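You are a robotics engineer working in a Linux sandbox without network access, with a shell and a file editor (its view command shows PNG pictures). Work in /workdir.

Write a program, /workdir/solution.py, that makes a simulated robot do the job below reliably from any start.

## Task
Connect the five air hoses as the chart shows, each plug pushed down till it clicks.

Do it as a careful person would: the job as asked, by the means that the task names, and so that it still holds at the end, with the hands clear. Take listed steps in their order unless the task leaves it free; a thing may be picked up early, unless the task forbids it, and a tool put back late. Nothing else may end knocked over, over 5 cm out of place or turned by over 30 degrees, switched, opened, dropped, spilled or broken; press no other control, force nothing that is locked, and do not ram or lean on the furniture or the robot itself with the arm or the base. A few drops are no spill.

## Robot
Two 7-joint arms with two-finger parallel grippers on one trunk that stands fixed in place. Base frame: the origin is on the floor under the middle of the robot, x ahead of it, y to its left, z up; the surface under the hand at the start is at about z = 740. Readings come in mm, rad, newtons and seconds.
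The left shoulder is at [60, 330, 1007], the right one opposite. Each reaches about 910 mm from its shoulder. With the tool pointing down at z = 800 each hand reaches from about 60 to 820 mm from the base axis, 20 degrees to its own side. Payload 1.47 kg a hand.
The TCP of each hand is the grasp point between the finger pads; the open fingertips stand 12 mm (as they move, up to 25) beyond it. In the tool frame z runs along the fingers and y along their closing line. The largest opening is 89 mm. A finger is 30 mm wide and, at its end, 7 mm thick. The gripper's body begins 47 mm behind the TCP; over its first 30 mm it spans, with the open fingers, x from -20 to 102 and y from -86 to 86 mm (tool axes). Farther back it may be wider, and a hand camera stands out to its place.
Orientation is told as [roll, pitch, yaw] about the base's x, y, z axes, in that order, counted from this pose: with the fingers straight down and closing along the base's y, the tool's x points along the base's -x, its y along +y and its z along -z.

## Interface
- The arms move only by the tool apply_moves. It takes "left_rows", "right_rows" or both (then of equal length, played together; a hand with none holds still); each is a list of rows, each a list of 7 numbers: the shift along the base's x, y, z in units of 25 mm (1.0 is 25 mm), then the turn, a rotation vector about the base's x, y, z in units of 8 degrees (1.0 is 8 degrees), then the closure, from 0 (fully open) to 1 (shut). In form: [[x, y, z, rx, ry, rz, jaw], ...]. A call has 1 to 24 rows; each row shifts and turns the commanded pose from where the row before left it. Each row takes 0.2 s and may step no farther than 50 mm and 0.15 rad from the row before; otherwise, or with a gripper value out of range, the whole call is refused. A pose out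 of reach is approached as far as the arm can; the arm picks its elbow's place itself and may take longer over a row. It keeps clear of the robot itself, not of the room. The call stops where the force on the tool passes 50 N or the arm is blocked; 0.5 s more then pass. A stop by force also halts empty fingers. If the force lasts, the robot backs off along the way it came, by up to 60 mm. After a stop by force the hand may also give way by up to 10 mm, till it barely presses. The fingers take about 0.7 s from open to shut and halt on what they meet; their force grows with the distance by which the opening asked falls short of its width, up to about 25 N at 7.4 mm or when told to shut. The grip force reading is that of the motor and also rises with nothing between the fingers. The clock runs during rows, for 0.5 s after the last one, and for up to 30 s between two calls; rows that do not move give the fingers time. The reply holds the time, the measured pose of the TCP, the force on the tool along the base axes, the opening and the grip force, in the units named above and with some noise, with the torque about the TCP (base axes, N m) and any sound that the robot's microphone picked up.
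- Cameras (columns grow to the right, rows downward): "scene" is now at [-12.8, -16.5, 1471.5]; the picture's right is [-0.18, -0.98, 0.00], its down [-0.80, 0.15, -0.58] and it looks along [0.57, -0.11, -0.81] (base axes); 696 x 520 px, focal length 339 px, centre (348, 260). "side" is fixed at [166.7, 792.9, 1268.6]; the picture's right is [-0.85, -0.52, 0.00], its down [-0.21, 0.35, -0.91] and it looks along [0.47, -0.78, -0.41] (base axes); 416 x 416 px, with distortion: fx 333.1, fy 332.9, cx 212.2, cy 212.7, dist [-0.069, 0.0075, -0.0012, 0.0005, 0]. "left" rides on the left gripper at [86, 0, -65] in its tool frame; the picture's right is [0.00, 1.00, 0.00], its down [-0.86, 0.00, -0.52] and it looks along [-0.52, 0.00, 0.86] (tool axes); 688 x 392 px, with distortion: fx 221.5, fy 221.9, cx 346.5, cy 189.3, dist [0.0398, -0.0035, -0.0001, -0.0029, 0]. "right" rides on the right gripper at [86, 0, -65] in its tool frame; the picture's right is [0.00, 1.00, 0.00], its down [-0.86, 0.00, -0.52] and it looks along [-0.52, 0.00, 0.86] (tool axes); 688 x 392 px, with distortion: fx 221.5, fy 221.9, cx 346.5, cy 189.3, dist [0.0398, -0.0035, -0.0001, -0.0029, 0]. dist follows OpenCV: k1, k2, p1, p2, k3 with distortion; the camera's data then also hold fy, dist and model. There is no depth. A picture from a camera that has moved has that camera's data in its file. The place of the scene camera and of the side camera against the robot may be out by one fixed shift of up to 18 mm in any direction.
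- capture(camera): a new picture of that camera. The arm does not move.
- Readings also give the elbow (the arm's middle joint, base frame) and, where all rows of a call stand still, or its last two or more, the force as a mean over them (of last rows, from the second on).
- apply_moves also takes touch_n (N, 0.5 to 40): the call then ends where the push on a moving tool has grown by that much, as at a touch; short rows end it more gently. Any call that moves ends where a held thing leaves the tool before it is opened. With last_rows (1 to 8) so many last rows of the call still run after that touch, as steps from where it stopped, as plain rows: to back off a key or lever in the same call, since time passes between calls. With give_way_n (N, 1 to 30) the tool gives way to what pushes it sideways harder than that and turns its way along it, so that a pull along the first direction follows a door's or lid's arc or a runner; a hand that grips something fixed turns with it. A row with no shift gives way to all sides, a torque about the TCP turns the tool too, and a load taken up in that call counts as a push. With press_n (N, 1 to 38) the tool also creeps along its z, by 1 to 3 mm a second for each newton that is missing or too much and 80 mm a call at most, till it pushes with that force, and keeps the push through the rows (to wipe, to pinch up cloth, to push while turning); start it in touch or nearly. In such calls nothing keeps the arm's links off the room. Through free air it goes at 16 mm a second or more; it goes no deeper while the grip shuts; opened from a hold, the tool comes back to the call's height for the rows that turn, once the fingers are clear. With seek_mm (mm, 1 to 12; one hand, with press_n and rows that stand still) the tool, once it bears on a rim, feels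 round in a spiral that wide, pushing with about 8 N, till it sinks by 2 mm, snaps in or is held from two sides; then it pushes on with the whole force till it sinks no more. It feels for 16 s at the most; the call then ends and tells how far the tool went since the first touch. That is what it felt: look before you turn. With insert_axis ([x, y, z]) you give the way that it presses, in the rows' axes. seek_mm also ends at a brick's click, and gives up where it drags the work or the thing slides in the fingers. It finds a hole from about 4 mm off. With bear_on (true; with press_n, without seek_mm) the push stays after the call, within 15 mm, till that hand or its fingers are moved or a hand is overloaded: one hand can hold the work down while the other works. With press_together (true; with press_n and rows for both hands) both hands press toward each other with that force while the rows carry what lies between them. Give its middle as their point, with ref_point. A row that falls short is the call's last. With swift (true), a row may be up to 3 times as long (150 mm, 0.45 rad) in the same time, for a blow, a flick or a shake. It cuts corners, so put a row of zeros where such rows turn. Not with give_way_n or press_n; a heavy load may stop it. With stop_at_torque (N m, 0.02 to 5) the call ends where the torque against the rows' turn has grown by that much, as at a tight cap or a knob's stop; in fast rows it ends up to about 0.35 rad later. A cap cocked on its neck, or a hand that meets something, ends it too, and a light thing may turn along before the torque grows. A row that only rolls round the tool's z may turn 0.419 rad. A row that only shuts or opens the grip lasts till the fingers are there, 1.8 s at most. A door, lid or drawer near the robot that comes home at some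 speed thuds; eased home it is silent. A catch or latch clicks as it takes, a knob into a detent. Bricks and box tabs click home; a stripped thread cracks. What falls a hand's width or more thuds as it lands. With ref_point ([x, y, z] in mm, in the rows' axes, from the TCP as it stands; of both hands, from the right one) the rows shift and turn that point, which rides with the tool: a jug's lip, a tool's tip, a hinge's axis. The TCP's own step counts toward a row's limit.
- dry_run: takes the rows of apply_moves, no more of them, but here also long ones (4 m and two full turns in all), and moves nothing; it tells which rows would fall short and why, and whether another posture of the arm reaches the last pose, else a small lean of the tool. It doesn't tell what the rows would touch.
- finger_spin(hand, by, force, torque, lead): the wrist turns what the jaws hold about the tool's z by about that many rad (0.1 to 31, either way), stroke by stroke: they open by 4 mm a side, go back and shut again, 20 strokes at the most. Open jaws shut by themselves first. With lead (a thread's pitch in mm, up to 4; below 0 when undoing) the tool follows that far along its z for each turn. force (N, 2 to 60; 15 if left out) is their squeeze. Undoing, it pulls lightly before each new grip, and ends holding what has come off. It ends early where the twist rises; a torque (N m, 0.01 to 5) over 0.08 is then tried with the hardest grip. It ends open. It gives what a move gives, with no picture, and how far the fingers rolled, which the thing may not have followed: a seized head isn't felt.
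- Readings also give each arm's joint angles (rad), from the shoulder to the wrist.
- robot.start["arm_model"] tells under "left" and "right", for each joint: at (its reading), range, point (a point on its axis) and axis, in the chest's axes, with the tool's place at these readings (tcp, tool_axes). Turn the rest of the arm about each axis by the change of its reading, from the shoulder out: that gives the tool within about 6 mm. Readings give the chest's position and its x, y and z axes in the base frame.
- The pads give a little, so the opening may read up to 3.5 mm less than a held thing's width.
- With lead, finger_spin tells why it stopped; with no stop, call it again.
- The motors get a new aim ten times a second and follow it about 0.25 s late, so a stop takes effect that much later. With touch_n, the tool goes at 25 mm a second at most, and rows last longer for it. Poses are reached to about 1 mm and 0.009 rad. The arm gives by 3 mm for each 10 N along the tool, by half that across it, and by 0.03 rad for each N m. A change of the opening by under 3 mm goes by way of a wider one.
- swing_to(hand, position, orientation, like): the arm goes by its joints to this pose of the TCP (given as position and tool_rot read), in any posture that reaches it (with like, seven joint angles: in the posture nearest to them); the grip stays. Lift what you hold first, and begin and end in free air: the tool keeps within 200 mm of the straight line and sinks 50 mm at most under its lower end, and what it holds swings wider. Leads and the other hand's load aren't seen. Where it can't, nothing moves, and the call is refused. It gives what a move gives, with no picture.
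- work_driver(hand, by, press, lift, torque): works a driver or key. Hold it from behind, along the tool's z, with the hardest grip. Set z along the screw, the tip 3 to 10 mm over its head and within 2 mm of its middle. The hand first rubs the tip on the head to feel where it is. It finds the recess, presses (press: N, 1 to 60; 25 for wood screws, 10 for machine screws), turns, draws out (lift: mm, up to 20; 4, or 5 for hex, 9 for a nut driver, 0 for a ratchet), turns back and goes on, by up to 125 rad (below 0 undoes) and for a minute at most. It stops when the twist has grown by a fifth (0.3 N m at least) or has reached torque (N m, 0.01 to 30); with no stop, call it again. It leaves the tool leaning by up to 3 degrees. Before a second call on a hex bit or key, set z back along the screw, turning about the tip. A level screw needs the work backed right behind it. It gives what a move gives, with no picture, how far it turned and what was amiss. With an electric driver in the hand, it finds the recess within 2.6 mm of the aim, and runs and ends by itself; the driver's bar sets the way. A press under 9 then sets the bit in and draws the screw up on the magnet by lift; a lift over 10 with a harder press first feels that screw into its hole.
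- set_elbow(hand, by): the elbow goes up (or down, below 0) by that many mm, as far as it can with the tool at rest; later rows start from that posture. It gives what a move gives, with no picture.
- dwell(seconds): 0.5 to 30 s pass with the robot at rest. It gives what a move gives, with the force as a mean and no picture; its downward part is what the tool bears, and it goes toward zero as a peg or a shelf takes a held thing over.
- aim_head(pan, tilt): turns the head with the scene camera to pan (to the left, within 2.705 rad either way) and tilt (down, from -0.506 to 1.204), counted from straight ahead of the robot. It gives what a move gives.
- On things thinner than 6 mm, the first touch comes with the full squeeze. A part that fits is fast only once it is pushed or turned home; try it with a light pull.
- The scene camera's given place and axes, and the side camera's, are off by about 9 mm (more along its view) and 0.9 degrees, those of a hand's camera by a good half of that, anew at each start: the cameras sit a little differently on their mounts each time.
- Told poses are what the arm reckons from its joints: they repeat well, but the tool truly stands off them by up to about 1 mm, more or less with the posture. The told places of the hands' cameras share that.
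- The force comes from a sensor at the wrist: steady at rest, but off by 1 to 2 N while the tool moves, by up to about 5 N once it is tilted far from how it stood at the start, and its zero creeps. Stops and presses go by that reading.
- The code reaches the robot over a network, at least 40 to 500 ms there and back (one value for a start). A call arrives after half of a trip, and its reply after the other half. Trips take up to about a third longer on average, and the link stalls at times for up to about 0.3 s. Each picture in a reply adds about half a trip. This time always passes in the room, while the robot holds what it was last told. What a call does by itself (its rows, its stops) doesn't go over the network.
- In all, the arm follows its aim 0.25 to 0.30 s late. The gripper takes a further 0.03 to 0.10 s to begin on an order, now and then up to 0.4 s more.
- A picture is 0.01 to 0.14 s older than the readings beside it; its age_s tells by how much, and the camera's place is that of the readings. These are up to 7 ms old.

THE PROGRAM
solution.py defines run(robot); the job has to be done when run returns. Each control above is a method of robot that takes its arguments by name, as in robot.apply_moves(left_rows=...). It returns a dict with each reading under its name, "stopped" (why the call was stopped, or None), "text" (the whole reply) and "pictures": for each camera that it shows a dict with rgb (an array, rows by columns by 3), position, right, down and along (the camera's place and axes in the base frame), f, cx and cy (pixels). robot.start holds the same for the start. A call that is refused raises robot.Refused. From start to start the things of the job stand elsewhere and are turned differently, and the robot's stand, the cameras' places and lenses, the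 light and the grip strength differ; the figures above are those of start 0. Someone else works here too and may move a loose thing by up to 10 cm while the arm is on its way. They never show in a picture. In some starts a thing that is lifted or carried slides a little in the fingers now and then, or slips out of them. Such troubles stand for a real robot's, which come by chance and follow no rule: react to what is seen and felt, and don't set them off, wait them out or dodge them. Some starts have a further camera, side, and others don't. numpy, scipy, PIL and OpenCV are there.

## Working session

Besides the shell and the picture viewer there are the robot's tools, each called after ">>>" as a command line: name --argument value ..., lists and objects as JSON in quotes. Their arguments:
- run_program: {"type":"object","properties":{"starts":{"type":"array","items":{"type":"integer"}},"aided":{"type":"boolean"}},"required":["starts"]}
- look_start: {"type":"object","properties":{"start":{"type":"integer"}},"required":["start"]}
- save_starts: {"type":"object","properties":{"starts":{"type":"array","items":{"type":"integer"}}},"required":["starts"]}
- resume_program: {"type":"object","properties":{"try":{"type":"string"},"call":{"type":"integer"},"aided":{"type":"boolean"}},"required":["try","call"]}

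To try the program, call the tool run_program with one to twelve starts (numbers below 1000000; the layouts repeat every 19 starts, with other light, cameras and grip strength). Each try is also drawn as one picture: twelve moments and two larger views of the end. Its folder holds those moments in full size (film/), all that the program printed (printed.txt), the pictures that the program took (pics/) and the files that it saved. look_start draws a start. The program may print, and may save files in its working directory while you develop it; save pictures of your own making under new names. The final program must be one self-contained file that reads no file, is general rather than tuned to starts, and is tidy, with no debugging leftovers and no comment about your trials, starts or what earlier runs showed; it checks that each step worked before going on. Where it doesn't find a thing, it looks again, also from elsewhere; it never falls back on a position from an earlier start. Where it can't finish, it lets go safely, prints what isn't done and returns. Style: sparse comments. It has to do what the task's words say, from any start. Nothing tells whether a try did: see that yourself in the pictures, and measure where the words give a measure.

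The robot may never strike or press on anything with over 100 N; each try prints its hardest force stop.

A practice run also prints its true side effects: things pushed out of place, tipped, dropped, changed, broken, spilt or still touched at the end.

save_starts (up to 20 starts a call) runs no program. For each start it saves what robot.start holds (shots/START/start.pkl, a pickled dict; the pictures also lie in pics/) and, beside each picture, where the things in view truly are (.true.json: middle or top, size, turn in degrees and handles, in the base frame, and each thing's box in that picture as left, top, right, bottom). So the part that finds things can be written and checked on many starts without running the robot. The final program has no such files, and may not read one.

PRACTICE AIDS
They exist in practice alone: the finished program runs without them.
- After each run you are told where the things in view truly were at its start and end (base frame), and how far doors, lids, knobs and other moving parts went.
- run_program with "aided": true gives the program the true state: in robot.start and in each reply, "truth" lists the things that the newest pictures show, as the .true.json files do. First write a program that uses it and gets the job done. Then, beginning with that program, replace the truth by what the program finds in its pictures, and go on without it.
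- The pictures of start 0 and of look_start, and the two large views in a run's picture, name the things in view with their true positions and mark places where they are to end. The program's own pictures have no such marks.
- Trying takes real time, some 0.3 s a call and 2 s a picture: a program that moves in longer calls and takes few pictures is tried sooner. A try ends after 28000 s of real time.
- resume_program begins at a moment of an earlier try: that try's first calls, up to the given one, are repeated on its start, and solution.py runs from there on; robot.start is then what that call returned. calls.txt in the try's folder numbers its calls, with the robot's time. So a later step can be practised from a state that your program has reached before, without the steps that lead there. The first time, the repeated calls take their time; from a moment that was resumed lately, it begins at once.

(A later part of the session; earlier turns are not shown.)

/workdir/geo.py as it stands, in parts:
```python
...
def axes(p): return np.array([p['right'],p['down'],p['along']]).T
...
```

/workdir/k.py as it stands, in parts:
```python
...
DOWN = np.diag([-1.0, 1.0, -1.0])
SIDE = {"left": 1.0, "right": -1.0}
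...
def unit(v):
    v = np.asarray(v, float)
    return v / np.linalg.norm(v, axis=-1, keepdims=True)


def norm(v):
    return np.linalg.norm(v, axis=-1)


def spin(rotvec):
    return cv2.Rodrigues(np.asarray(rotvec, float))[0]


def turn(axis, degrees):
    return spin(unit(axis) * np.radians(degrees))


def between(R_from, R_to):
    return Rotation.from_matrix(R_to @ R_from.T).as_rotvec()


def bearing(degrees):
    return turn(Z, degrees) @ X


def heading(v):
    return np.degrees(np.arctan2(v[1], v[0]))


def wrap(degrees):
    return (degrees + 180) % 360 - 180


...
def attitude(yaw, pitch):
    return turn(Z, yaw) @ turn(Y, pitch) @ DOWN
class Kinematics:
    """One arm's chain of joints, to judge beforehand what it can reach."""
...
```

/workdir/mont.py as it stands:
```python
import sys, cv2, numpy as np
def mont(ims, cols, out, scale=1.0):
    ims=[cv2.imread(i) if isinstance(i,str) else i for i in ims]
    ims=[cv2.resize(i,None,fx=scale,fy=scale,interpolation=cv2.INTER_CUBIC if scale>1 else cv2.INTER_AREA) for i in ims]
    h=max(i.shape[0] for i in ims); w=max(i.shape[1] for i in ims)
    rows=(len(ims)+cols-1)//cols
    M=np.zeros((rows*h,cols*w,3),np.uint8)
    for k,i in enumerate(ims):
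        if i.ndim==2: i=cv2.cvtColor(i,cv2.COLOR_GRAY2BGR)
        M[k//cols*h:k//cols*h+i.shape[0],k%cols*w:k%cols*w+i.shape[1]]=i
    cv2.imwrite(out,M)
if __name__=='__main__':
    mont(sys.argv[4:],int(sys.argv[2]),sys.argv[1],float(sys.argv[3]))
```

```bash
cd /workdir; cat > src/c_grip.py <<'E'
def fingertip(width):
    return np.interp(width, [0, 18, 36, 53, 72, 89], [24.2, 25.2, 24.7, 22.4, 18.0, 12.0])


def gripper_boxes(width):
    """The hand as boxes (low corner, high corner) in the tool frame; the fingers come first."""
    y, z = width / 2, fingertip(width)
    finger = [((-15, y, z - 16), (15, y + 8, z)),
              ((-15, y, z - 38), (15, y + 13, z - 16)),
              ((-16, y + 2, z - 58), (16, y + 24, z - 38)),
              ((-15, y + 4, z - 72), (15, y + 35, z - 52)),
              ((-8, 20, -95), (8, 50 + 0.4 * width, -45))]
    mirrored = [((a[0], -b[1], a[2]), (b[0], -a[1], b[2])) for a, b in finger]
    body = [((-22, -42, -80), (28, 42, -47)),
            ((-34, -48, -150), (36, 48, -80)),
            ((-55, -16, -120), (-30, 16, -80)),
            ((36, -7, -125), (62, 7, -95)),
            ((58, -7, -105), (82, 7, -78)),
            ((72, -16, -96), (112, 16, -54)),
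            ((-45, -45, -290), (45, 45, -150))]
    return np.array(finger + mirrored + body, float)


def corners(box):
    return np.array(list(itertools.product(*np.transpose(box))))


def box_distance(points, boxes):
    """Signed distance of each point from the nearest box."""
    q = abs(points[:, None] - boxes.mean(1)) - (boxes[:, 1] - boxes[:, 0]) / 2
    return (norm(np.maximum(q, 0)) + np.minimum(q.max(-1), 0)).min(1)
E
cat > src/d_view.py <<'E'
TABLE = 740.0
HUES = {"red": (0, 13), "orange": (22, 8), "yellow": (44, 17), "green": (135, 42), "blue": (216, 26)}


def ramp(v, zero, one):
    return np.clip((v - zero) / (one - zero), 0, 1)


class View:
    """A picture with its camera; mount is the shift and turn by which the told camera is off."""

    def __init__(self, picture, mount, hand=None, tool=None, width=None):
        self.rgb = np.asarray(picture["rgb"], np.float32)
        self.focal = np.array([picture["f"], picture.get("fy", picture["f"])])
        self.centre = np.array([picture["cx"], picture["cy"]])
        self.dist = np.array(picture.get("dist", np.zeros(5)), float)
        self.told = np.array(picture["position"], float)
        self.told_axes = np.array([picture["right"], picture["down"], picture["along"]]).T
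        self.hand, self.tool, self.width = hand, tool, width
        self.correct(mount)

    def correct(self, mount):
        self.eye = self.told + self.told_axes @ mount[:3]
        self.axes = self.told_axes @ spin(mount[3:6])
        self.maps = {}

    def project(self, points):
        c = (np.asarray(points, float) - self.eye) @ self.axes
        depth = np.maximum(c[..., 2], norm(c[..., :2]) / 2.2 + 1e-6)
        x, y = c[..., 0] / depth, c[..., 1] / depth
        k1, k2, p1, p2, k3 = self.dist
        r = x * x + y * y
        gain = 1 + r * (k1 + r * (k2 + r * k3))
        return np.stack([x * gain + 2 * p1 * x * y + p2 * (r + 2 * x * x),
                         y * gain + 2 * p2 * x * y + p1 * (r + 2 * y * y)], -1) * self.focal + self.centre

    def rays(self, pixels):
        flat = (np.reshape(pixels, (-1, 1, 2)) - self.centre) / self.focal
        flat = cv2.undistortPoints(flat, np.eye(3), self.dist).reshape(-1, 2)
        return unit(np.c_[flat, np.ones(len(flat))] @ self.axes.T)

    def on_level(self, pixels, z):
        rays = self.rays(pixels)
        return self.eye + rays * ((z - self.eye[2]) / np.minimum(rays[:, 2], -1e-3))[:, None]

    @staticmethod
    def read(image, pixels):
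        pixels = np.asarray(pixels, np.float32)
        flat = pixels.reshape(-1, 2)
        padded = np.r_[flat, np.zeros((256 - len(flat) % 256, 2), np.float32)].reshape(-1, 256, 2)
        values = cv2.remap(image, padded, None, cv2.INTER_LINEAR)
        return values.reshape(-1, *image.shape[2:])[:len(flat)].reshape(pixels.shape[:-1] + image.shape[2:])

    def at(self, name, points):
        return self.read(self[name], self.project(points))

    def __getitem__(self, name):
        if name not in self.maps:
            made = self._coloured(name) if name in HUES else getattr(self, "_" + name)()
            self.maps[name] = made.astype(np.float32)
        return self.maps[name]

    def outline(self, solids):
        mask = np.zeros(self.rgb.shape[:2], np.uint8)
        for points in solids:
            cv2.fillConvexPoly(mask, cv2.convexHull(np.rint(self.project(points)).astype(np.int32)), 1)
        return mask

    def _clear(self):
        """Where the camera's own hand does not hide the room."""
        if self.tool is None:
            return np.ones(self.rgb.shape[:2])
        p, R = self.tool
        return 1 - self.outline(p + corners(box) @ R.T for box in gripper_boxes(self.width)[:11])

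    def _balanced(self):
        """The picture scaled so that the grey surroundings come out at 1."""
        smooth = cv2.GaussianBlur(self.rgb, (0, 0), 0.6)
        some = smooth[::4, ::4][self["clear"][::4, ::4] > 0]
        top = some.max(1)
        grey = some[(top > 40) & (some.min(1) > 0.62 * top)]
        if len(grey) < 100:
            return smooth / 110
        level = grey.mean(1, keepdims=True)
        return smooth / (np.median(grey / level, 0) * np.median(level))

    def _hsv(self):
        return cv2.cvtColor(self["balanced"], cv2.COLOR_RGB2HSV)

    def _coloured(self, name):
        hue, saturation, value = cv2.split(self["hsv"])
        middle, spread = HUES[name]
        return (ramp(abs(wrap(hue - middle)), spread + 3, spread - 3) * ramp(saturation, 0.2, 0.55)
                * ramp(saturation * value, 0.05, 0.12))

    def _white(self):
        level = self["balanced"].min(2)
        around = cv2.medianBlur(np.clip(level * 100, 0, 255).astype(np.uint8), 71) / 100
        return ramp(level / np.maximum(around, 0.75), 1.1, 1.35) * ramp(self["hsv"][..., 1], 0.3, 0.2)

    def _dark(self):
        return ramp(self["hsv"][..., 2], 0.8, 0.55)
E
cat > src/e_sock.py <<'E'
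OUTLETS = ["IN", "1", "2", "3", "4"]
HEADS = ["red", "yellow", "green", "blue"]
OUTLET_PITCH = 46.0
MANIFOLD_TOP, HEAD_TOP, BLOWER_TOP = TABLE + 28, TABLE + 24, TABLE + 57


def level_grid(middle, half_x, half_y, z, step):
    x, y = np.meshgrid(np.arange(-half_x, half_x + step / 2, step),
                       np.arange(-half_y, half_y + step / 2, step), indexing="ij")
    return np.stack([x + middle[0], y + middle[1], np.full(x.shape, z)], -1)


def merged(views, name, grid):
    seen = sum(v.at("clear", grid) for v in views)
    return sum(v.at(name, grid) * v.at("clear", grid) for v in views) / np.maximum(seen, 0.5)


def ring_mean(image, inner, outer, step):
    r = norm(level_grid((0, 0), 18, 18, 0, step))
    kernel = ((r >= inner) & (r <= outer)).astype(np.float32)
    return cv2.filter2D(image, -1, kernel / kernel.sum(), borderType=cv2.BORDER_CONSTANT)


def find_manifold(views):
    """The row of five brass rings on a dark bar, from left to right, or None."""
    step = 3.0
    grid = level_grid((620, 0), 300, 600, MANIFOLD_TOP, step)
    rings = 0
    for v in views:
        clear = v.at("clear", grid)
        brass = v.at("yellow", grid) * clear
        spot = ring_mean(brass, 0, 11, step) - 2 * ring_mean(brass, 16, 19, step)
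        rings = rings + np.clip(spot, 0, 0.3) * ring_mean(v.at("dark", grid) * clear, 13, 19, step)
    rings = np.sqrt(np.maximum(cv2.GaussianBlur(rings, (0, 0), 1.5), 0))
    best, row = 0.12, None
    for yaw in range(-40, 41, 2):
        offsets = np.outer([2, 1, 0, -1, -2], bearing(90 + yaw) * OUTLET_PITCH)
        score = np.mean([ndimage.shift(rings, -o[:2] / step, order=1) for o in offsets], 0)
        if score.max() > best:
            best, row = score.max(), grid.reshape(-1, 3)[score.argmax()] + offsets
    return row


def find_socket(view, colour, middle, z):
    """The dark hole amid a top face of that colour, or None."""
    step = 1.5
    grid = level_grid(middle, 150, 360, z, step)
    value = view.at("hsv", grid)[..., 2]
    face = ring_mean(value, 12, 16, step)
    uneven = np.sqrt(np.maximum(ring_mean(value ** 2, 12, 16, step) - face ** 2, 0))
    score = (face - ring_mean(value, 0, 4, step) - 1.5 * uneven) / np.maximum(face, 0.2)
    score *= ramp(ring_mean(view.at(colour, grid) * view.at("clear", grid), 12, 16, step), 0.6, 0.85)
    return grid.reshape(-1, 3)[score.argmax()] if score.max() > 0.2 else None


def centre_ring(view, guess, search):
    """The point near guess about which the picture is symmetric like a socket, or None."""
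    patch = level_grid((0, 0), 12, 12, 0, 1.0).reshape(-1, 3)
    patch = patch[norm(patch) <= 12.5]
    radius = norm(patch)

    def lopsided(places):
        seen = view.at("balanced", places[:, None] + patch)
        seen = seen - seen.mean(1, keepdims=True)
        score = ((seen - seen[:, ::-1]) ** 2).sum((1, 2)) / (2 * (seen ** 2).sum((1, 2)) + 1e-6)
        brass = seen[:, (radius > 7) & (radius < 10), 0].mean(1) - seen[:, radius < 3, 0].mean(1)
        return score + (brass < 0.1)

    place = np.asarray(guess, float)
    for half, step in ((search, 1.0), (0.9, 0.3), (0.2, 0.1)):
        places = level_grid(place, half, half, place[2], step).reshape(-1, 3)
        score = lopsided(places)
        place = places[score.argmin()]
    return place if score.min() < 0.2 and view.at("clear", place + patch).min() > 0.9 else None


def sight_sockets(views, row):
    """Every sighting of a socket as (name, view, pixel)."""
    sightings = []
    for view in views:
        guesses = dict(zip(OUTLETS, row))
        guesses.update({c: find_socket(view, c, row[2], HEAD_TOP) for c in HEADS})
        guesses["blower"] = find_socket(view, "orange", row[2], BLOWER_TOP)
        for name, guess in guesses.items():
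            place = None if guess is None else centre_ring(view, guess, 18 if name in OUTLETS else 3)
            if place is not None:
                sightings.append((name, view, place))
    usual = {n: np.median([p for m, _, p in sightings if m == n], 0) for n, _, _ in sightings}
    return usual, [(n, v, v.project(p)) for n, v, p in sightings if norm(p - usual[n]) < 30]


def adjust(sockets, sightings):
    """The sockets' places and both hand cameras' mounts that best explain the sightings."""
    names = list(sockets)
    views = {v for _, v, _ in sightings}
    spread = np.tile([5, 5, 5, 0.01, 0.01, 0.01], 2)
    first = np.ravel([sockets[n] for n in names])

    def unpack(x):
        return dict(zip(SIDE, (x[:12] * spread).reshape(2, 6))), dict(zip(names, (first + x[12:]).reshape(-1, 3)))

    def misses(x):
        mounts, places = unpack(x)
        for view in views:
            view.correct(mounts[view.hand])
        return np.array([(v.project(places[n]) - px) * ((places[n] - v.eye) @ v.axes[:, 2]) / v.focal
                         for n, v, px in sightings])

    fit = optimize.least_squares(lambda x: np.r_[misses(x).ravel(), 0.5 * x[:12], 0.02 * x[12:]],
                                 np.zeros(12 + len(first)), loss="cauchy")
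    return (*unpack(fit.x), norm(misses(fit.x)))
E
cat > src/h_arm.py <<'E'
class Arm:
    """One arm's moves and readings; both arms share the latest reply through state."""

    def __init__(self, robot, hand, state):
        self.robot, self.hand, self.state = robot, hand, state
        self.side = SIDE[hand]
        self.model = Kinematics(robot.start, hand)
        self.mount = np.zeros(6)
        self.jaw = 0.0

    def reading(self, name):
        return np.array(self.state[f"{self.hand}_{name}"], float)

    @property
    def p(self):
        return self.reading("position")

    @property
    def R(self):
        return Rotation.from_euler("xyz", self.reading("tool_rot")).as_matrix() @ DOWN

    @property
    def q(self):
        return self.reading("joint angles")

    @property
    def width(self):
        return float(self.reading("grip_width"))

    def note(self, reply):
        self.state.update(reply)
        return reply

    def is_at(self, p, R, mm=4.0):
        return norm(self.p - p) < mm and norm(between(self.R, R)) < 0.012 * mm

    def rows(self, poses, step, twist):
        rows, (p0, R0) = [], (self.p, self.R)
        for p, R in poses:
            shift, rotation = p - p0, between(R0, R)
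            n = int(max(1, np.ceil(norm(shift) / step), np.ceil(norm(rotation) / twist)))
            rows += [[*(shift / n / 25).tolist(), *(np.degrees(rotation) / n / 8).tolist(), self.jaw]] * n
            p0, R0 = p, R
        return rows

    def still(self, n=1):
        return [[0, 0, 0, 0, 0, 0, self.jaw]] * n

    def play(self, rows, **options):
        for i in range(0, len(rows), 24):
            reply = self.note(self.robot.apply_moves(**{self.hand + "_rows": rows[i:i + 24]}, **options))
            if reply["stopped"]:
                break
        return reply

    def move(self, *poses, step=35.0, twist=0.14, settle=0, **options):
        return self.play(self.rows(poses, step, twist) + self.still(settle), **options)

    def set_opening(self, width):
        self.jaw = float(np.clip(1 - width / 89, 0, 1))

    def grip(self, width):
        self.set_opening(width)
        self.play(self.still())

    def swing(self, p, R, q):
        orientation = Rotation.from_matrix(R @ DOWN.T).as_euler("xyz")
        return self.note(self.robot.swing_to(hand=self.hand, position=p.tolist(),
                                             orientation=orientation.tolist(), like=q.tolist()))

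    def look(self):
        picture = self.robot.capture(camera=self.hand)["pictures"][self.hand]
        return View(picture, self.mount, self.hand, (self.p, self.R), self.width)


CAMERA = np.array([86.0, 0.0, -65.0])


def viewpoint(target, R, distance, slant=22.0):
    """The pose from which the hand's camera sees target, slant degrees off the fingers' direction."""
    return target - R @ (CAMERA + distance * turn(Y, -slant) @ Z), R
E
cat > probe.py <<'E'
import pickle,time
def run(robot):
    t0=time.time()
    state=dict(robot.start); arms={h:Arm(robot,h,state) for h in SIDE}; log=[]
    def look(a):
        pic=robot.capture(camera=a.hand)['pictures'][a.hand]
        log.append((pic,a.hand,(a.p,a.R),a.width))
        return View(pic,a.mount,a.hand,(a.p,a.R),a.width)
    def mv(a,*poses):
        a.move(*poses,settle=1)
        if not a.is_at(*poses[-1]): print('short',a.hand,np.round(poses[-1][0]),a.p,a.q)
    for a in sorted(arms.values(),key=lambda a:a.side*a.p[1]): mv(a,(np.array([480,200*a.side,1020]),attitude(0,-5)))
    views=[look(a) for a in arms.values()]
    row=find_manifold(views); F=row[2]
    views=[]
    mv(arms['left'],(np.array([350,450,1050.]),attitude(60,0)))
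    for a in (arms['right'],arms['left']):
        s=a.side
        for dv,yaw,pitch,d in ((110,0,-25,215),(20,-25,5,235),(100,25,15,235),(70,80,35,235),(20,90,-15,240)):
            p,R=viewpoint(F+[25,s*dv,0],attitude(s*yaw,pitch),d); p[2]=max(p[2],895)
            mv(a,(p,R)); views.append(look(a))
        for dv in (40,260):
            mv(a,viewpoint(np.array([F[0]-140,F[1]+s*dv,TABLE]),attitude(0,12),290,15)); look(a)
        mv(a,(np.array([350,450*s,1050.]),attitude(60*s,0)))
    log.append((robot.capture(camera='scene')['pictures']['scene'],None,None,None))
    pickle.dump(log,open('log.pkl','wb'))
    a=arms['right']
    for poses in ([(np.array([500,-200,900.]),attitude(0,0)),(np.array([500,-200,900.]),attitude(120,30))],[(np.array([500,-200,900.]),attitude(0,0))]):
        t=time.time(); r=robot.dry_run(right_rows=a.rows(poses,1000,3)); open('dry.txt','a').write(repr(r)+str(time.time()-t)+'\n')
    print('time',t0%10000,time.time()-t0)
E
cat src/{a_,b_,c_,d_,e_,h_}* probe.py > solution.py; cat src/{a_,b_,c_,d_,e_,h_}* > k.py
cat > t1.py <<'E'
from k import *
import pickle,time
from mont import *
np.set_printoptions(precision=1,suppress=True,linewidth=200)
def V(d,h): return View(d['pictures'][h],np.zeros(6),h,(np.array(d[h+'_position']),Rotation.from_euler('xyz',d[h+'_tool_rot']).as_matrix()@DOWN),d[h+'_grip_width'])
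for i in range(19):
    d=pickle.load(open(f'shots/{i}/start.pkl','rb'))
    r=find_manifold([V(d,h) for h in SIDE]); print(i,None if r is None else (r[2][:2].tolist(),round(heading(r[0]-r[4]))),end='; ')
ims=[]
for f,w in (('runs/004_start0/a0.pkl',30.7),('runs/004_start0/a3.pkl',15.8),('runs/004_start0/a7.pkl',88.4),('runs/002_start0/gside1.pkl',0)):
    pic=list(pickle.load(open(f,'rb'))['pictures'].values())[0]
    v=View(pic,np.zeros(6)); R=v.axes@np.array([[0,1,0],[-.857,0,-.5155],[-.5155,0,.857]]); v.tool=(v.eye-R@[86.9,0.8,-65],R); v.width=w
    im=pic['rgb'][:,:,::-1].copy(); c=v['clear'].astype(np.uint8); im[cv2.dilate(c,None)>c]=(255,0,255); ims.append(im[150:,100:600])
mont(ims,2,'v/a.png')
E
python3 t1.py
```

```text
0 ([623.0, -99.0], 90); 1 ([584.0, 45.0], 90); 2 ([668.0, 51.0], 90); 3 ([623.0, -51.0], 90); 4 ([632.0, 102.0], 90); 5 ([584.0, -3.0], 90); 6 ([629.0, -96.0], 90); 7 ([671.0, -54.0], 90); 8 ([680.0, 54.0], 90); 9 ([677.0, 102.0], 90); 10 ([680.0, -57.0], 84); 11 ([572.0, 99.0], 90); 12 ([590.0, -63.0], 90); 13 ([623.0, -6.0], 90); 14 ([581.0, -51.0], 90); 15 ([626.0, 99.0], 90); 16 ([626.0, -3.0], 90); 17 ([683.0, 48.0], 86); 18 ([668.0, -99.0], 90); 
```

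View /workdir/v/a.png

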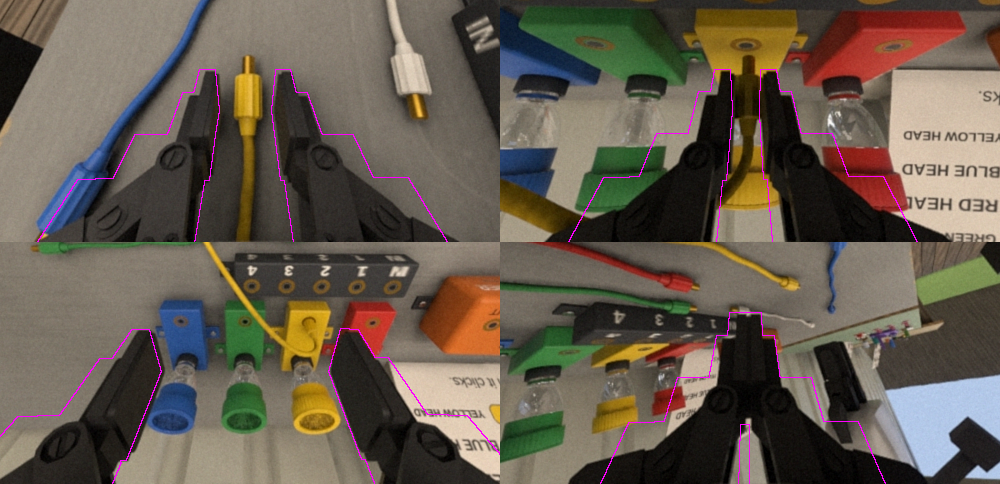

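```bash
cd /workdir; sed -i 's/y + 8, z))/y + 7, z))/; s/y + 13, z - 16/y + 12, z - 16/; s/y + 24, z - 38/y + 21, z - 38/; s/y + 35, z - 52/y + 32, z - 52/' src/c_grip.py; cat src/{a_,b_,c_,d_,e_,h_}* probe.py > solution.py
```

```text
(no output)
```

>>> run_program --starts '[9,12,13,18]' --aided true

```text
start 9: the program ran to its end; ended at 48 s after 38 calls; force stops 0; side effects: none; picture: runs/005_start9/film.png
truly, at the start (base frame, mm): white air hose middle [614.0, 288.0, 744.0]; white hose plug middle [619.0, 444.0, 748.0], turned -2.0 degrees; white hose plug middle [607.0, 133.0, 748.0], turned 168.0 degrees; green air hose middle [480.0, -23.0, 744.0]; green hose plug middle [473.0, 132.0, 748.0], turned -177.0 degrees; green hose plug middle [486.0, -179.0, 748.0], turned -177.0 degrees; red air hose middle [569.0, -137.0, 744.0]; red hose plug middle [567.0, 18.0, 748.0], turned -179.0 degrees; red hose plug middle [572.0, -293.0, 748.0], turned -179.0 degrees; blue air hose middle [557.0, 308.0, 747.0]; blue hose plug middle [525.0, 457.0, 748.0], turned -176.0 degrees; blue hose plug middle [624.0, 169.0, 749.0], turned 12.0 degrees; yellow air hose middle [570.0, 97.0, 745.0]; yellow hose plug middle [630.0, 241.0, 748.0], turned -42.0 degrees; yellow hose plug middle [519.0, -50.0, 748.0], turned 166.0 degrees
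truly, at the end (base frame, mm): white air hose middle [614.0, 288.0, 744.0]; white hose plug middle [619.0, 444.0, 748.0], turned -2.0 degrees; white hose plug middle [607.0, 133.0, 748.0], turned 168.0 degrees; green air hose middle [480.0, -23.0, 744.0]; green hose plug middle [473.0, 132.0, 748.0], turned -177.0 degrees; green hose plug middle [486.0, -179.0, 748.0], turned -177.0 degrees; red air hose middle [569.0, -137.0, 744.0]; red hose plug middle [567.0, 18.0, 748.0], turned -179.0 degrees; red hose plug middle [572.0, -293.0, 748.0], turned -179.0 degrees; blue air hose middle [557.0, 308.0, 747.0]; blue hose plug middle [525.0, 457.0, 748.0], turned -176.0 degrees; blue hose plug middle [624.0, 169.0, 749.0], turned 12.0 degrees; yellow air hose middle [570.0, 97.0, 745.0]; yellow hose plug middle [630.0, 241.0, 748.0], turned -42.0 degrees; yellow hose plug middle [519.0, -50.0, 748.0], turned 166.0 degrees
short right [715.  90. 920.] [690.1  51.4 909.3] [ 0.555  1.194  0.056  0.372 -0.117  1.468 -2.822]
short right [739. -11. 916.] [689.3  50.6 909.9] [ 0.555  1.204  0.058  0.349 -0.119  1.482 -2.822]
short right [720. -50. 895.] [689.1  48.2 909.6] [ 0.548  1.204  0.059  0.347 -0.112  1.489 -2.801]
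short right [705. 130. 919.] [689.   50.  908.6] [ 0.557  1.173  0.038  0.408 -0.103  1.457 -2.73 ]
short right [595.  65. 948.] [677.   51.6 913.5] [ 0.564  1.21   0.04   0.319 -0.086  1.541 -2.712]
short left [715. 120. 920.] [710.4 128.5 918.1] [ 3.061 -1.166 -1.937  0.74  -1.033  1.682 -2.939]
short left [739. 221. 916.] [711.2 137.4 917.1] [ 3.049 -1.292 -1.604  0.684 -1.349  1.82  -2.841]
short left [720. 260. 895.] [710.5 149.8 915.1] [ 3.044 -1.3   -1.597  0.637 -1.323  1.841 -2.756]
short left [705.  80. 919.] [707.  111.3 916.6] [ 3.06  -1.29  -1.588  0.801 -1.459  1.81  -1.653]
time 3143.2812509536743 78.65682363510132

start 12: the program ran to its end; ended at 60 s after 38 calls; force stops 0; side effects: none; picture: runs/005_start12/film.png
truly, at the start (base frame, mm): white air hose middle [525.0, 134.0, 744.0]; white hose plug middle [541.0, 288.0, 748.0], turned 174.0 degrees; white hose plug middle [508.0, -21.0, 748.0], turned 174.0 degrees; green air hose middle [515.0, -295.0, 744.0]; green hose plug middle [513.0, -140.0, 748.0], turned -179.0 degrees; green hose plug middle [516.0, -451.0, 748.0], turned -179.0 degrees; red air hose middle [369.0, -242.0, 744.0]; red hose plug middle [371.0, -87.0, 748.0], turned 0.0 degrees; red hose plug middle [365.0, -398.0, 748.0], turned 178.0 degrees; blue air hose middle [436.0, 108.0, 744.0]; blue hose plug middle [421.0, 263.0, 748.0], turned -178.0 degrees; blue hose plug middle [451.0, -47.0, 748.0], turned -175.0 degrees; yellow air hose middle [367.0, -67.0, 746.0]; yellow hose plug middle [317.0, 76.0, 748.0], turned 34.0 degrees; yellow hose plug middle [356.0, -217.0, 748.0], turned -178.0 degrees
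truly, at the end (base frame, mm): white air hose middle [525.0, 134.0, 744.0]; white hose plug middle [541.0, 288.0, 748.0], turned 174.0 degrees; white hose plug middle [508.0, -21.0, 748.0], turned 174.0 degrees; green air hose middle [515.0, -295.0, 744.0]; green hose plug middle [513.0, -140.0, 748.0], turned -179.0 degrees; green hose plug middle [516.0, -451.0, 748.0], turned -179.0 degrees; red air hose middle [369.0, -242.0, 744.0]; red hose plug middle [371.0, -87.0, 748.0], turned 0.0 degrees; red hose plug middle [365.0, -398.0, 748.0], turned 178.0 degrees; blue air hose middle [436.0, 108.0, 744.0]; blue hose plug middle [421.0, 263.0, 748.0], turned -178.0 degrees; blue hose plug middle [451.0, -47.0, 748.0], turned -175.0 degrees; yellow air hose middle [367.0, -67.0, 746.0]; yellow hose plug middle [317.0, 76.0, 748.0], turned 34.0 degrees; yellow hose plug middle [356.0, -217.0, 748.0], turned -178.0 degrees
short left [615. -97. 919.] [618.3 -69.  916.5] [ 0.67   1.126 -0.072  0.433 -0.03   1.658 -0.96 ]
time 3143.855220079422 91.38545322418213

start 13: the program ran to its end; ended at 52 s after 38 calls; force stops 0; side effects: none; picture: runs/005_start13/film.png
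truly, at the start (base frame, mm): white air hose middle [572.0, 206.0, 744.0]; white hose plug middle [586.0, 361.0, 748.0], turned 175.0 degrees; white hose plug middle [557.0, 51.0, 748.0], turned 175.0 degrees; green air hose middle [563.0, -175.0, 744.0]; green hose plug middle [559.0, -19.0, 748.0], turned -178.0 degrees; green hose plug middle [567.0, -330.0, 748.0], turned -178.0 degrees; red air hose middle [500.0, -214.0, 744.0]; red hose plug middle [511.0, -59.0, 748.0], turned 176.0 degrees; red hose plug middle [488.0, -369.0, 748.0], turned 176.0 degrees; blue air hose middle [430.0, 178.0, 744.0]; blue hose plug middle [424.0, 333.0, 748.0], turned -178.0 degrees; blue hose plug middle [435.0, 22.0, 748.0], turned -178.0 degrees; yellow air hose middle [476.0, -24.0, 744.0]; yellow hose plug middle [477.0, 132.0, 748.0], turned -180.0 degrees; yellow hose plug middle [475.0, -180.0, 748.0], turned 180.0 degrees
truly, at the end (base frame, mm): white air hose middle [572.0, 206.0, 744.0]; white hose plug middle [586.0, 361.0, 748.0], turned 175.0 degrees; white hose plug middle [557.0, 51.0, 748.0], turned 175.0 degrees; green air hose middle [563.0, -175.0, 744.0]; green hose plug middle [559.0, -19.0, 748.0], turned -178.0 degrees; green hose plug middle [567.0, -330.0, 748.0], turned -178.0 degrees; red air hose middle [500.0, -214.0, 744.0]; red hose plug middle [511.0, -59.0, 748.0], turned 176.0 degrees; red hose plug middle [488.0, -369.0, 748.0], turned 176.0 degrees; blue air hose middle [430.0, 178.0, 744.0]; blue hose plug middle [424.0, 333.0, 748.0], turned -178.0 degrees; blue hose plug middle [435.0, 22.0, 748.0], turned -178.0 degrees; yellow air hose middle [476.0, -24.0, 744.0]; yellow hose plug middle [477.0, 132.0, 748.0], turned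 -180.0 degrees; yellow hose plug middle [475.0, -180.0, 748.0], turned 180.0 degrees
short right [658. -24. 920.] [650.8 -31.1 918.2] [ 3.065 -1.185 -1.747  0.967 -1.14   1.684 -2.667]
short right [ 682. -125.  916.] [662.7 -68.1 917.5] [ 3.058 -1.262 -1.634  0.836 -1.215  1.808 -2.454]
short right [648.  16. 919.] [652.5 -30.9 912.6] [ 3.058 -1.286 -1.567  0.983 -1.358  1.77  -0.698]
short left [682. 107. 916.] [663.1  28.9 919.9] [ 0.433  1.133  0.077  0.405 -0.03   1.721 -2.925]
short left [648. -34. 919.] [647.7 -16.3 915.7] [ 0.618  1.189 -0.195  0.328  0.033  1.721 -1.054]
time 3143.0397827625275 81.53206276893616

start 18: the program ran to its end; ended at 43 s after 38 calls; force stops 0; side effects: none; picture: runs/005_start18/film.png
truly, at the start (base frame, mm): white air hose middle [489.0, -7.0, 748.0]; white hose plug middle [521.0, 145.0, 749.0], turned -107.0 degrees; white hose plug middle [456.0, -159.0, 749.0], turned -100.0 degrees; green air hose middle [602.0, -296.0, 746.0]; green hose plug middle [604.0, -141.0, 748.0], turned 180.0 degrees; green hose plug middle [599.0, -452.0, 749.0], turned -100.0 degrees; red air hose middle [593.0, -361.0, 744.0]; red hose plug middle [563.0, -208.0, 748.0], turned -169.0 degrees; red hose plug middle [621.0, -513.0, 748.0], turned -169.0 degrees; blue air hose middle [510.0, 92.0, 744.0]; blue hose plug middle [483.0, 245.0, 748.0], turned -169.0 degrees; blue hose plug middle [537.0, -61.0, 748.0], turned -170.0 degrees; yellow air hose middle [484.0, -124.0, 744.0]; yellow hose plug middle [446.0, 26.0, 748.0], turned 15.0 degrees; yellow hose plug middle [523.0, -275.0, 748.0], turned -166.0 degrees
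truly, at the end (base frame, mm): white air hose middle [489.0, -7.0, 748.0]; white hose plug middle [521.0, 145.0, 749.0], turned -107.0 degrees; white hose plug middle [456.0, -159.0, 749.0], turned -100.0 degrees; green air hose middle [602.0, -296.0, 746.0]; green hose plug middle [604.0, -141.0, 748.0], turned 180.0 degrees; green hose plug middle [599.0, -452.0, 749.0], turned -100.0 degrees; red air hose middle [593.0, -361.0, 744.0]; red hose plug middle [563.0, -208.0, 748.0], turned -169.0 degrees; red hose plug middle [621.0, -513.0, 748.0], turned -169.0 degrees; blue air hose middle [510.0, 92.0, 744.0]; blue hose plug middle [483.0, 245.0, 748.0], turned -169.0 degrees; blue hose plug middle [537.0, -61.0, 748.0], turned -170.0 degrees; yellow air hose middle [484.0, -124.0, 744.0]; yellow hose plug middle [446.0, 26.0, 748.0], turned 15.0 degrees; yellow hose plug middle [523.0, -275.0, 748.0], turned -166.0 degrees
short right [ 706. -111.  920.] [ 701.8 -117.4  918.9] [ 3.058 -1.157 -1.927  0.777 -1.03   1.684 -2.908]
short right [ 730. -212.  916.] [ 705.  -132.9  918. ] [ 3.063 -1.285 -1.618  0.67  -1.325  1.836 -2.812]
short right [696. -71. 919.] [ 699.  -107.   913.9] [ 3.063 -1.295 -1.583  0.792 -1.428  1.826 -0.888]
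short left [706. -81. 920.] [683.5 -46.  911. ] [ 0.52   1.058  0.119  0.613 -0.159  1.384 -2.831]
short left [730.  20. 916.] [685.1 -43.7 912.1] [ 0.538  1.182  0.089  0.379 -0.131  1.503 -2.829]
short left [711.  59. 895.] [684.4 -38.  910.3] [ 0.524  1.178  0.093  0.384 -0.115  1.515 -2.773]
short left [ 696. -121.  919.] [683.8 -40.6 910.3] [ 0.534  1.194  0.082  0.356 -0.113  1.524 -2.702]
time 3142.990429162979 73.23900365829468
```

```bash
cd /workdir; ls runs; cat runs/005*/dry.txt | cut -c1-1200
```

```text
002_start0
003_start0
004_start0
005_start12
005_start13
005_start18
005_start9
{'stopped': None, 'text': 'right hand would fall short: row 2 (row 2: joint 7 at its end (1 is at the shoulder); short by 1.0 mm and 0.908 rad; another posture of the arm reaches the last pose)', 'right hand would fall short': 'row 2 (row 2: joint 7 at its end (1 is at the shoulder); short by 1.0 mm and 0.908 rad; another posture of the arm reaches the last pose)', 'truth': [{'name': 'white air hose', 'centre': [525.0, 134.0, 744.0], 'corners': [[539.0, 267.0, 748.0], [539.0, 267.0, 748.0], [510.0, 0.0, 748.0], [510.0, 0.0, 748.0]], 'top_z': 748.0}, {'name': 'white hose plug', 'centre': [541.0, 288.0, 748.0], 'size': [16.0, 16.0, 45.0], 'yaw': 174.0, 'tilt': 90, 'foot_top_z': [740.0, 756.0]}, {'name': 'white hose plug', 'centre': [508.0, -21.0, 748.0], 'size': [16.0, 16.0, 45.0], 'yaw': 174.0, 'tilt': 90, 'foot_top_z': [740.0, 756.0]}, {'name': 'green air hose', 'centre': [515.0, -295.0, 744.0], 'corners': [[516.0, -429.0, 748.0], [514.0, -161.0, 748.0], [514.0, -161.0, 748.0], [516.0, -429.0, 748.0]], 'top_z': 748.0}, {'name': 'green hose plug', 'centre': [513.0, -140.0, 748.0], 'size': [16.0, 16.0, 45.0], 'yaw': -179.0, 'tilt': 90, 'foot_top_z': [740.0, 756.0]}, {'name': 'green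 h
{'stopped': None, 'text': 'every row is in reach', 'every row is in reach': '', 'truth': [{'name': 'white air hose', 'centre': [525.0, 134.0, 744.0], 'corners': [[539.0, 267.0, 748.0], [539.0, 267.0, 748.0], [510.0, 0.0, 748.0], [510.0, 0.0, 748.0]], 'top_z': 748.0}, {'name': 'white hose plug', 'centre': [541.0, 288.0, 748.0], 'size': [16.0, 16.0, 45.0], 'yaw': 174.0, 'tilt': 90, 'foot_top_z': [740.0, 756.0]}, {'name': 'white hose plug', 'centre': [508.0, -21.0, 748.0], 'size': [16.0, 16.0, 45.0], 'yaw': 174.0, 'tilt': 90, 'foot_top_z': [740.0, 756.0]}, {'name': 'green air hose', 'centre': [515.0, -295.0, 744.0], 'corners': [[516.0, -429.0, 748.0], [514.0, -161.0, 748.0], [514.0, -161.0, 748.0], [516.0, -429.0, 748.0]], 'top_z': 748.0}, {'name': 'green hose plug', 'centre': [513.0, -140.0, 748.0], 'size': [16.0, 16.0, 45.0], 'yaw': -179.0, 'tilt': 90, 'foot_top_z': [740.0, 756.0]}, {'name': 'green hose plug', 'centre': [516.0, -451.0, 748.0], 'size': [16.0, 16.0, 45.0], 'yaw': -179.0, 'tilt': 90, 'foot_top_z': [740.0, 756.0]}, {'name': 'red air hose', 'centre': [369.0, -242.0, 744.0], 'corners': [[366.0, -376.0, 748.0], [371.0, -108.0, 748.0], [371.0, -108.0, 748.0], [366.0, -376.0
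{'stopped': None, 'text': 'right hand would fall short: row 2 (row 2: joint 7 at its end (1 is at the shoulder); short by 1.0 mm and 0.908 rad; another posture of the arm reaches the last pose)', 'right hand would fall short': 'row 2 (row 2: joint 7 at its end (1 is at the shoulder); short by 1.0 mm and 0.908 rad; another posture of the arm reaches the last pose)', 'truth': [{'name': 'white air hose', 'centre': [572.0, 206.0, 744.0], 'corners': [[584.0, 340.0, 748.0], [584.0, 340.0, 748.0], [559.0, 73.0, 748.0], [559.0, 73.0, 748.0]], 'top_z': 748.0}, {'name': 'white hose plug', 'centre': [586.0, 361.0, 748.0], 'size': [16.0, 16.0, 45.0], 'yaw': 175.0, 'tilt': 90, 'foot_top_z': [740.0, 756.0]}, {'name': 'white hose plug', 'centre': [557.0, 51.0, 748.0], 'size': [16.0, 16.0, 45.0], 'yaw': 175.0, 'tilt': 90, 'foot_top_z': [740.0, 756.0]}, {'name': 'green air hose', 'centre': [563.0, -175.0, 744.0], 'corners': [[567.0, -309.0, 748.0], [559.0, -41.0, 748.0], [559.0, -41.0, 748.0], [567.0, -309.0, 748.0]], 'top_z': 748.0}, {'name': 'green hose plug', 'centre': [559.0, -19.0, 748.0], 'size': [16.0, 16.0, 45.0], 'yaw': -178.0, 'tilt': 90, 'foot_top_z': [740.0, 756.0]}, {'name': 'green hos
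{'stopped': None, 'text': 'every row is in reach', 'every row is in reach': '', 'truth': [{'name': 'white air hose', 'centre': [572.0, 206.0, 744.0], 'corners': [[584.0, 340.0, 748.0], [584.0, 340.0, 748.0], [559.0, 73.0, 748.0], [559.0, 73.0, 748.0]], 'top_z': 748.0}, {'name': 'white hose plug', 'centre': [586.0, 361.0, 748.0], 'size': [16.0, 16.0, 45.0], 'yaw': 175.0, 'tilt': 90, 'foot_top_z': [740.0, 756.0]}, {'name': 'white hose plug', 'centre': [557.0, 51.0, 748.0], 'size': [16.0, 16.0, 45.0], 'yaw': 175.0, 'tilt': 90, 'foot_top_z': [740.0, 756.0]}, {'name': 'green air hose', 'centre': [563.0, -175.0, 744.0], 'corners': [[567.0, -309.0, 748.0], [559.0, -41.0, 748.0], [559.0, -41.0, 748.0], [567.0, -309.0, 748.0]], 'top_z': 748.0}, {'name': 'green hose plug', 'centre': [559.0, -19.0, 748.0], 'size': [16.0, 16.0, 45.0], 'yaw': -178.0, 'tilt': 90, 'foot_top_z': [740.0, 756.0]}, {'name': 'green hose plug', 'centre': [567.0, -330.0, 748.0], 'size': [16.0, 16.0, 45.0], 'yaw': -178.0, 'tilt': 90, 'foot_top_z': [740.0, 756.0]}, {'name': 'red air hose', 'centre': [500.0, -214.0, 744.0], 'corners': [[509.0, -80.0, 748.0], [509.0, -80.0, 748.0], [490.0, -348.0, 748.0], [490.0, -348.0, 74
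{'stopped': None, 'text': 'right hand would fall short: row 2 (row 2: joint 7 at its end (1 is at the shoulder); short by 0.0 mm and 0.925 rad; another posture of the arm reaches the last pose)', 'right hand would fall short': 'row 2 (row 2: joint 7 at its end (1 is at the shoulder); short by 0.0 mm and 0.925 rad; another posture of the arm reaches the last pose)', 'truth': [{'name': 'white air hose', 'centre': [489.0, -7.0, 748.0], 'corners': [[516.0, 124.0, 750.0], [516.0, 124.0, 750.0], [460.0, -138.0, 750.0], [460.0, -138.0, 750.0]], 'top_z': 750.0}, {'name': 'white hose plug', 'centre': [521.0, 145.0, 749.0], 'size': [16.0, 16.0, 45.0], 'yaw': -107.0, 'tilt': 86, 'foot_top_z': [739.0, 758.0]}, {'name': 'white hose plug', 'centre': [456.0, -159.0, 749.0], 'size': [16.0, 16.0, 45.0], 'yaw': -100.0, 'tilt': 86, 'foot_top_z': [739.0, 758.0]}, {'name': 'green air hose', 'centre': [602.0, -296.0, 746.0], 'corners': [[600.0, -430.0, 750.0], [604.0, -162.0, 748.0], [604.0, -162.0, 748.0], [600.0, -430.0, 750.0]], 'top_z': 750.0}, {'name': 'green hose plug', 'centre': [604.0, -141.0, 748.0], 'size': [16.0, 16.0, 45.0], 'yaw': 180.0, 'tilt': 90, 'foot_top_z': [740.0, 756.0]}, {'name': '
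{'stopped': None, 'text': 'every row is in reach', 'every row is in reach': '', 'truth': [{'name': 'white air hose', 'centre': [489.0, -7.0, 748.0], 'corners': [[516.0, 124.0, 750.0], [516.0, 124.0, 750.0], [460.0, -138.0, 750.0], [460.0, -138.0, 750.0]], 'top_z': 750.0}, {'name': 'white hose plug', 'centre': [521.0, 145.0, 749.0], 'size': [16.0, 16.0, 45.0], 'yaw': -107.0, 'tilt': 86, 'foot_top_z': [739.0, 758.0]}, {'name': 'white hose plug', 'centre': [456.0, -159.0, 749.0], 'size': [16.0, 16.0, 45.0], 'yaw': -100.0, 'tilt': 86, 'foot_top_z': [739.0, 758.0]}, {'name': 'green air hose', 'centre': [602.0, -296.0, 746.0], 'corners': [[600.0, -430.0, 750.0], [604.0, -162.0, 748.0], [604.0, -162.0, 748.0], [600.0, -430.0, 750.0]], 'top_z': 750.0}, {'name': 'green hose plug', 'centre': [604.0, -141.0, 748.0], 'size': [16.0, 16.0, 45.0], 'yaw': 180.0, 'tilt': 90, 'foot_top_z': [740.0, 756.0]}, {'name': 'green hose plug', 'centre': [599.0, -452.0, 749.0], 'size': [16.0, 16.0, 45.0], 'yaw': -100.0, 'tilt': 86, 'foot_top_z': [739.0, 758.0]}, {'name': 'red air hose', 'centre': [593.0, -361.0, 744.0], 'corners': [[617.0, -492.0, 748.0], [567.0, -229.0, 748.0], [567.0, -229.0, 748.0], [617.0,
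{'stopped': None, 'text': 'right hand would fall short: row 2 (row 2: joint 7 at its end (1 is at the shoulder); short by 0.0 mm and 0.908 rad; another posture of the arm reaches the last pose)', 'right hand would fall short': 'row 2 (row 2: joint 7 at its end (1 is at the shoulder); short by 0.0 mm and 0.908 rad; another posture of the arm reaches the last pose)', 'truth': [{'name': 'white air hose', 'centre': [614.0, 288.0, 744.0], 'corners': [[618.0, 422.0, 748.0], [618.0, 422.0, 748.0], [608.0, 155.0, 748.0], [608.0, 155.0, 748.0]], 'top_z': 748.0}, {'name': 'white hose plug', 'centre': [619.0, 444.0, 748.0], 'size': [16.0, 16.0, 45.0], 'yaw': -2.0, 'tilt': 90, 'foot_top_z': [739.0, 757.0]}, {'name': 'white hose plug', 'centre': [607.0, 133.0, 748.0], 'size': [16.0, 16.0, 45.0], 'yaw': 168.0, 'tilt': 92, 'foot_top_z': [738.0, 758.0]}, {'name': 'green air hose', 'centre': [480.0, -23.0, 744.0], 'corners': [[485.0, -157.0, 748.0], [474.0, 110.0, 748.0], [474.0, 110.0, 748.0], [485.0, -157.0, 748.0]], 'top_z': 748.0}, {'name': 'green hose plug', 'centre': [473.0, 132.0, 748.0], 'size': [16.0, 16.0, 45.0], 'yaw': -177.0, 'tilt': 90, 'foot_top_z': [740.0, 756.0]}, {'name': 'green ho
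{'stopped': None, 'text': 'every row is in reach', 'every row is in reach': '', 'truth': [{'name': 'white air hose', 'centre': [614.0, 288.0, 744.0], 'corners': [[618.0, 422.0, 748.0], [618.0, 422.0, 748.0], [608.0, 155.0, 748.0], [608.0, 155.0, 748.0]], 'top_z': 748.0}, {'name': 'white hose plug', 'centre': [619.0, 444.0, 748.0], 'size': [16.0, 16.0, 45.0], 'yaw': -2.0, 'tilt': 90, 'foot_top_z': [739.0, 757.0]}, {'name': 'white hose plug', 'centre': [607.0, 133.0, 748.0], 'size': [16.0, 16.0, 45.0], 'yaw': 168.0, 'tilt': 92, 'foot_top_z': [738.0, 758.0]}, {'name': 'green air hose', 'centre': [480.0, -23.0, 744.0], 'corners': [[485.0, -157.0, 748.0], [474.0, 110.0, 748.0], [474.0, 110.0, 748.0], [485.0, -157.0, 748.0]], 'top_z': 748.0}, {'name': 'green hose plug', 'centre': [473.0, 132.0, 748.0], 'size': [16.0, 16.0, 45.0], 'yaw': -177.0, 'tilt': 90, 'foot_top_z': [740.0, 756.0]}, {'name': 'green hose plug', 'centre': [486.0, -179.0, 748.0], 'size': [16.0, 16.0, 45.0], 'yaw': -177.0, 'tilt': 90, 'foot_top_z': [740.0, 756.0]}, {'name': 'red air hose', 'centre': [569.0, -137.0, 744.0], 'corners': [[571.0, -271.0, 748.0], [567.0, -3.0, 748.0], [567.0, -3.0, 748.0], [571.0, -271.0, 748
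```

```bash
cd /workdir; cat > t1.py <<'E'
from k import *
import pickle,time,sys
from mont import *
np.set_printoptions(precision=1,suppress=True,linewidth=200)
for s in (12,13,18,9):
    log=pickle.load(open(f'runs/005_start{s}/log.pkl','rb'))
    V=[View(p,np.zeros(6),h,t,w) for p,h,t,w in log]
    t=time.time();row=find_manifold(V[:2]);t1=time.time()
    vs=V[2:7]+V[9:14]
    so,si=sight_sockets(vs,row);t2=time.time()
    m,pl,miss=adjust(so,si)
    print(s,[sum(v is u for _,v,_ in si) for u in vs],'miss',np.round(np.percentile(miss,[50,90,100]),2).tolist(),'t',round(t1-t,1),round(t2-t1,1),round(time.time()-t2,1))
    print({h:(m[h][:3],np.degrees(m[h][3:])) for h in m})
    print(pl['2'],' '.join(f'{n}{pl[n]-pl["2"]}' for n in pl))
    if s==12: mont([v.rgb[::-1,::-1,::-1].astype(np.uint8) for v in V[:16]],4,'v/a.png',0.65)
E
python3 t1.py
```

```text
12 [7, 10, 7, 7, 7, 8, 8, 9, 9, 7] miss [0.49, 24.56, 39.16] t 0.3 6.6 2.0
{'left': (array([ 0.9, -3.9, 11.7]), array([0.8, 0.2, 0. ])), 'right': (array([ 7. , -0.7, 14.5]), array([ 0.1, -0.4, -0.5]))}
[598.8 -85.2 765.7] IN[ 0.9 88.1  5. ] 1[-0.5 45.6 10.6] 4[-21.5 -57.7   7.4] red[ 45.7 124.3   1.4] yellow[45.5 29.4  1.3] green[ 45.3 -65.5   1.3] blue[  45.3 -160.     1.4] 2[0. 0. 0.] 3[  0.8 -31.8  -4. ] blower[ 15.8 247.8  35.2]
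13 [9, 10, 10, 7, 7, 10, 9, 10, 7, 6] miss [0.32, 0.59, 30.89] t 0.3 6.1 0.9
{'left': (array([ 5.9,  8.1, 11.8]), array([0.2, 0.2, 0.1])), 'right': (array([ 7.4,  6.4, -1.1]), array([-0.2, -0.4,  0.2]))}
[628.7   0.8 772.9] IN[ 0.5 92.   0. ] 1[ 0.2 45.9 -0.1] 2[0. 0. 0.] 3[ -0.2 -46.    0.1] 4[ -0.5 -91.7   0.3] red[67.6 89.8 -6.2] yellow[67.1 -5.3 -6.1] green[  66.4 -100.    -5.9] blue[  65.8 -194.8   -5.9] blower[ 38.2 213.3  27.4]
18 [9, 7, 8, 6, 7, 10, 9, 9, 9, 10] miss [0.37, 0.71, 0.91] t 0.3 5.9 0.8
{'left': (array([ 0.7,  2.1, -6.5]), array([-0.8, -0. , -0.5])), 'right': (array([ -6.2,   5. , -11.7]), array([-0.5,  0.1, -0.7]))}
[677.1 -99.5 771.4] IN[-0.6 91.7  0.5] 1[-0.1 46.1  0. ] 2[0. 0. 0.] 3[ -0.  -45.9   0.4] 4[  0.2 -92.4   0.1] red[67.  90.  -5.6] yellow[67.4 -5.2 -5.8] green[  67.6 -100.6   -5.6] blue[  68.  -196.1   -5.5] blower[ 35.5 212.   29.1]
9 [9, 10, 10, 10, 10, 10, 10, 10, 10, 8] miss [0.11, 0.19, 0.27] t 0.3 6.0 1.1
{'left': (array([ -1.4,  -0.2, -15.3]), array([ 0.2,  0.3, -0.6])), 'right': (array([-1.1,  1.9,  0.8]), array([-0.1, -0.4, -0.3]))}
[677.6 100.6 773.9] IN[-0.  91.8 -0. ] 1[-0.  45.9 -0. ] 2[0. 0. 0.] 3[  0.1 -46.   -0.1] 4[  0.1 -92.    0. ] red[67.1 89.9 -6.2] yellow[67.2 -5.1 -6.2] green[  67.2 -100.1   -6. ] blue[  67.3 -195.4   -6.2] blower[ 37.  212.8  27.7]
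```

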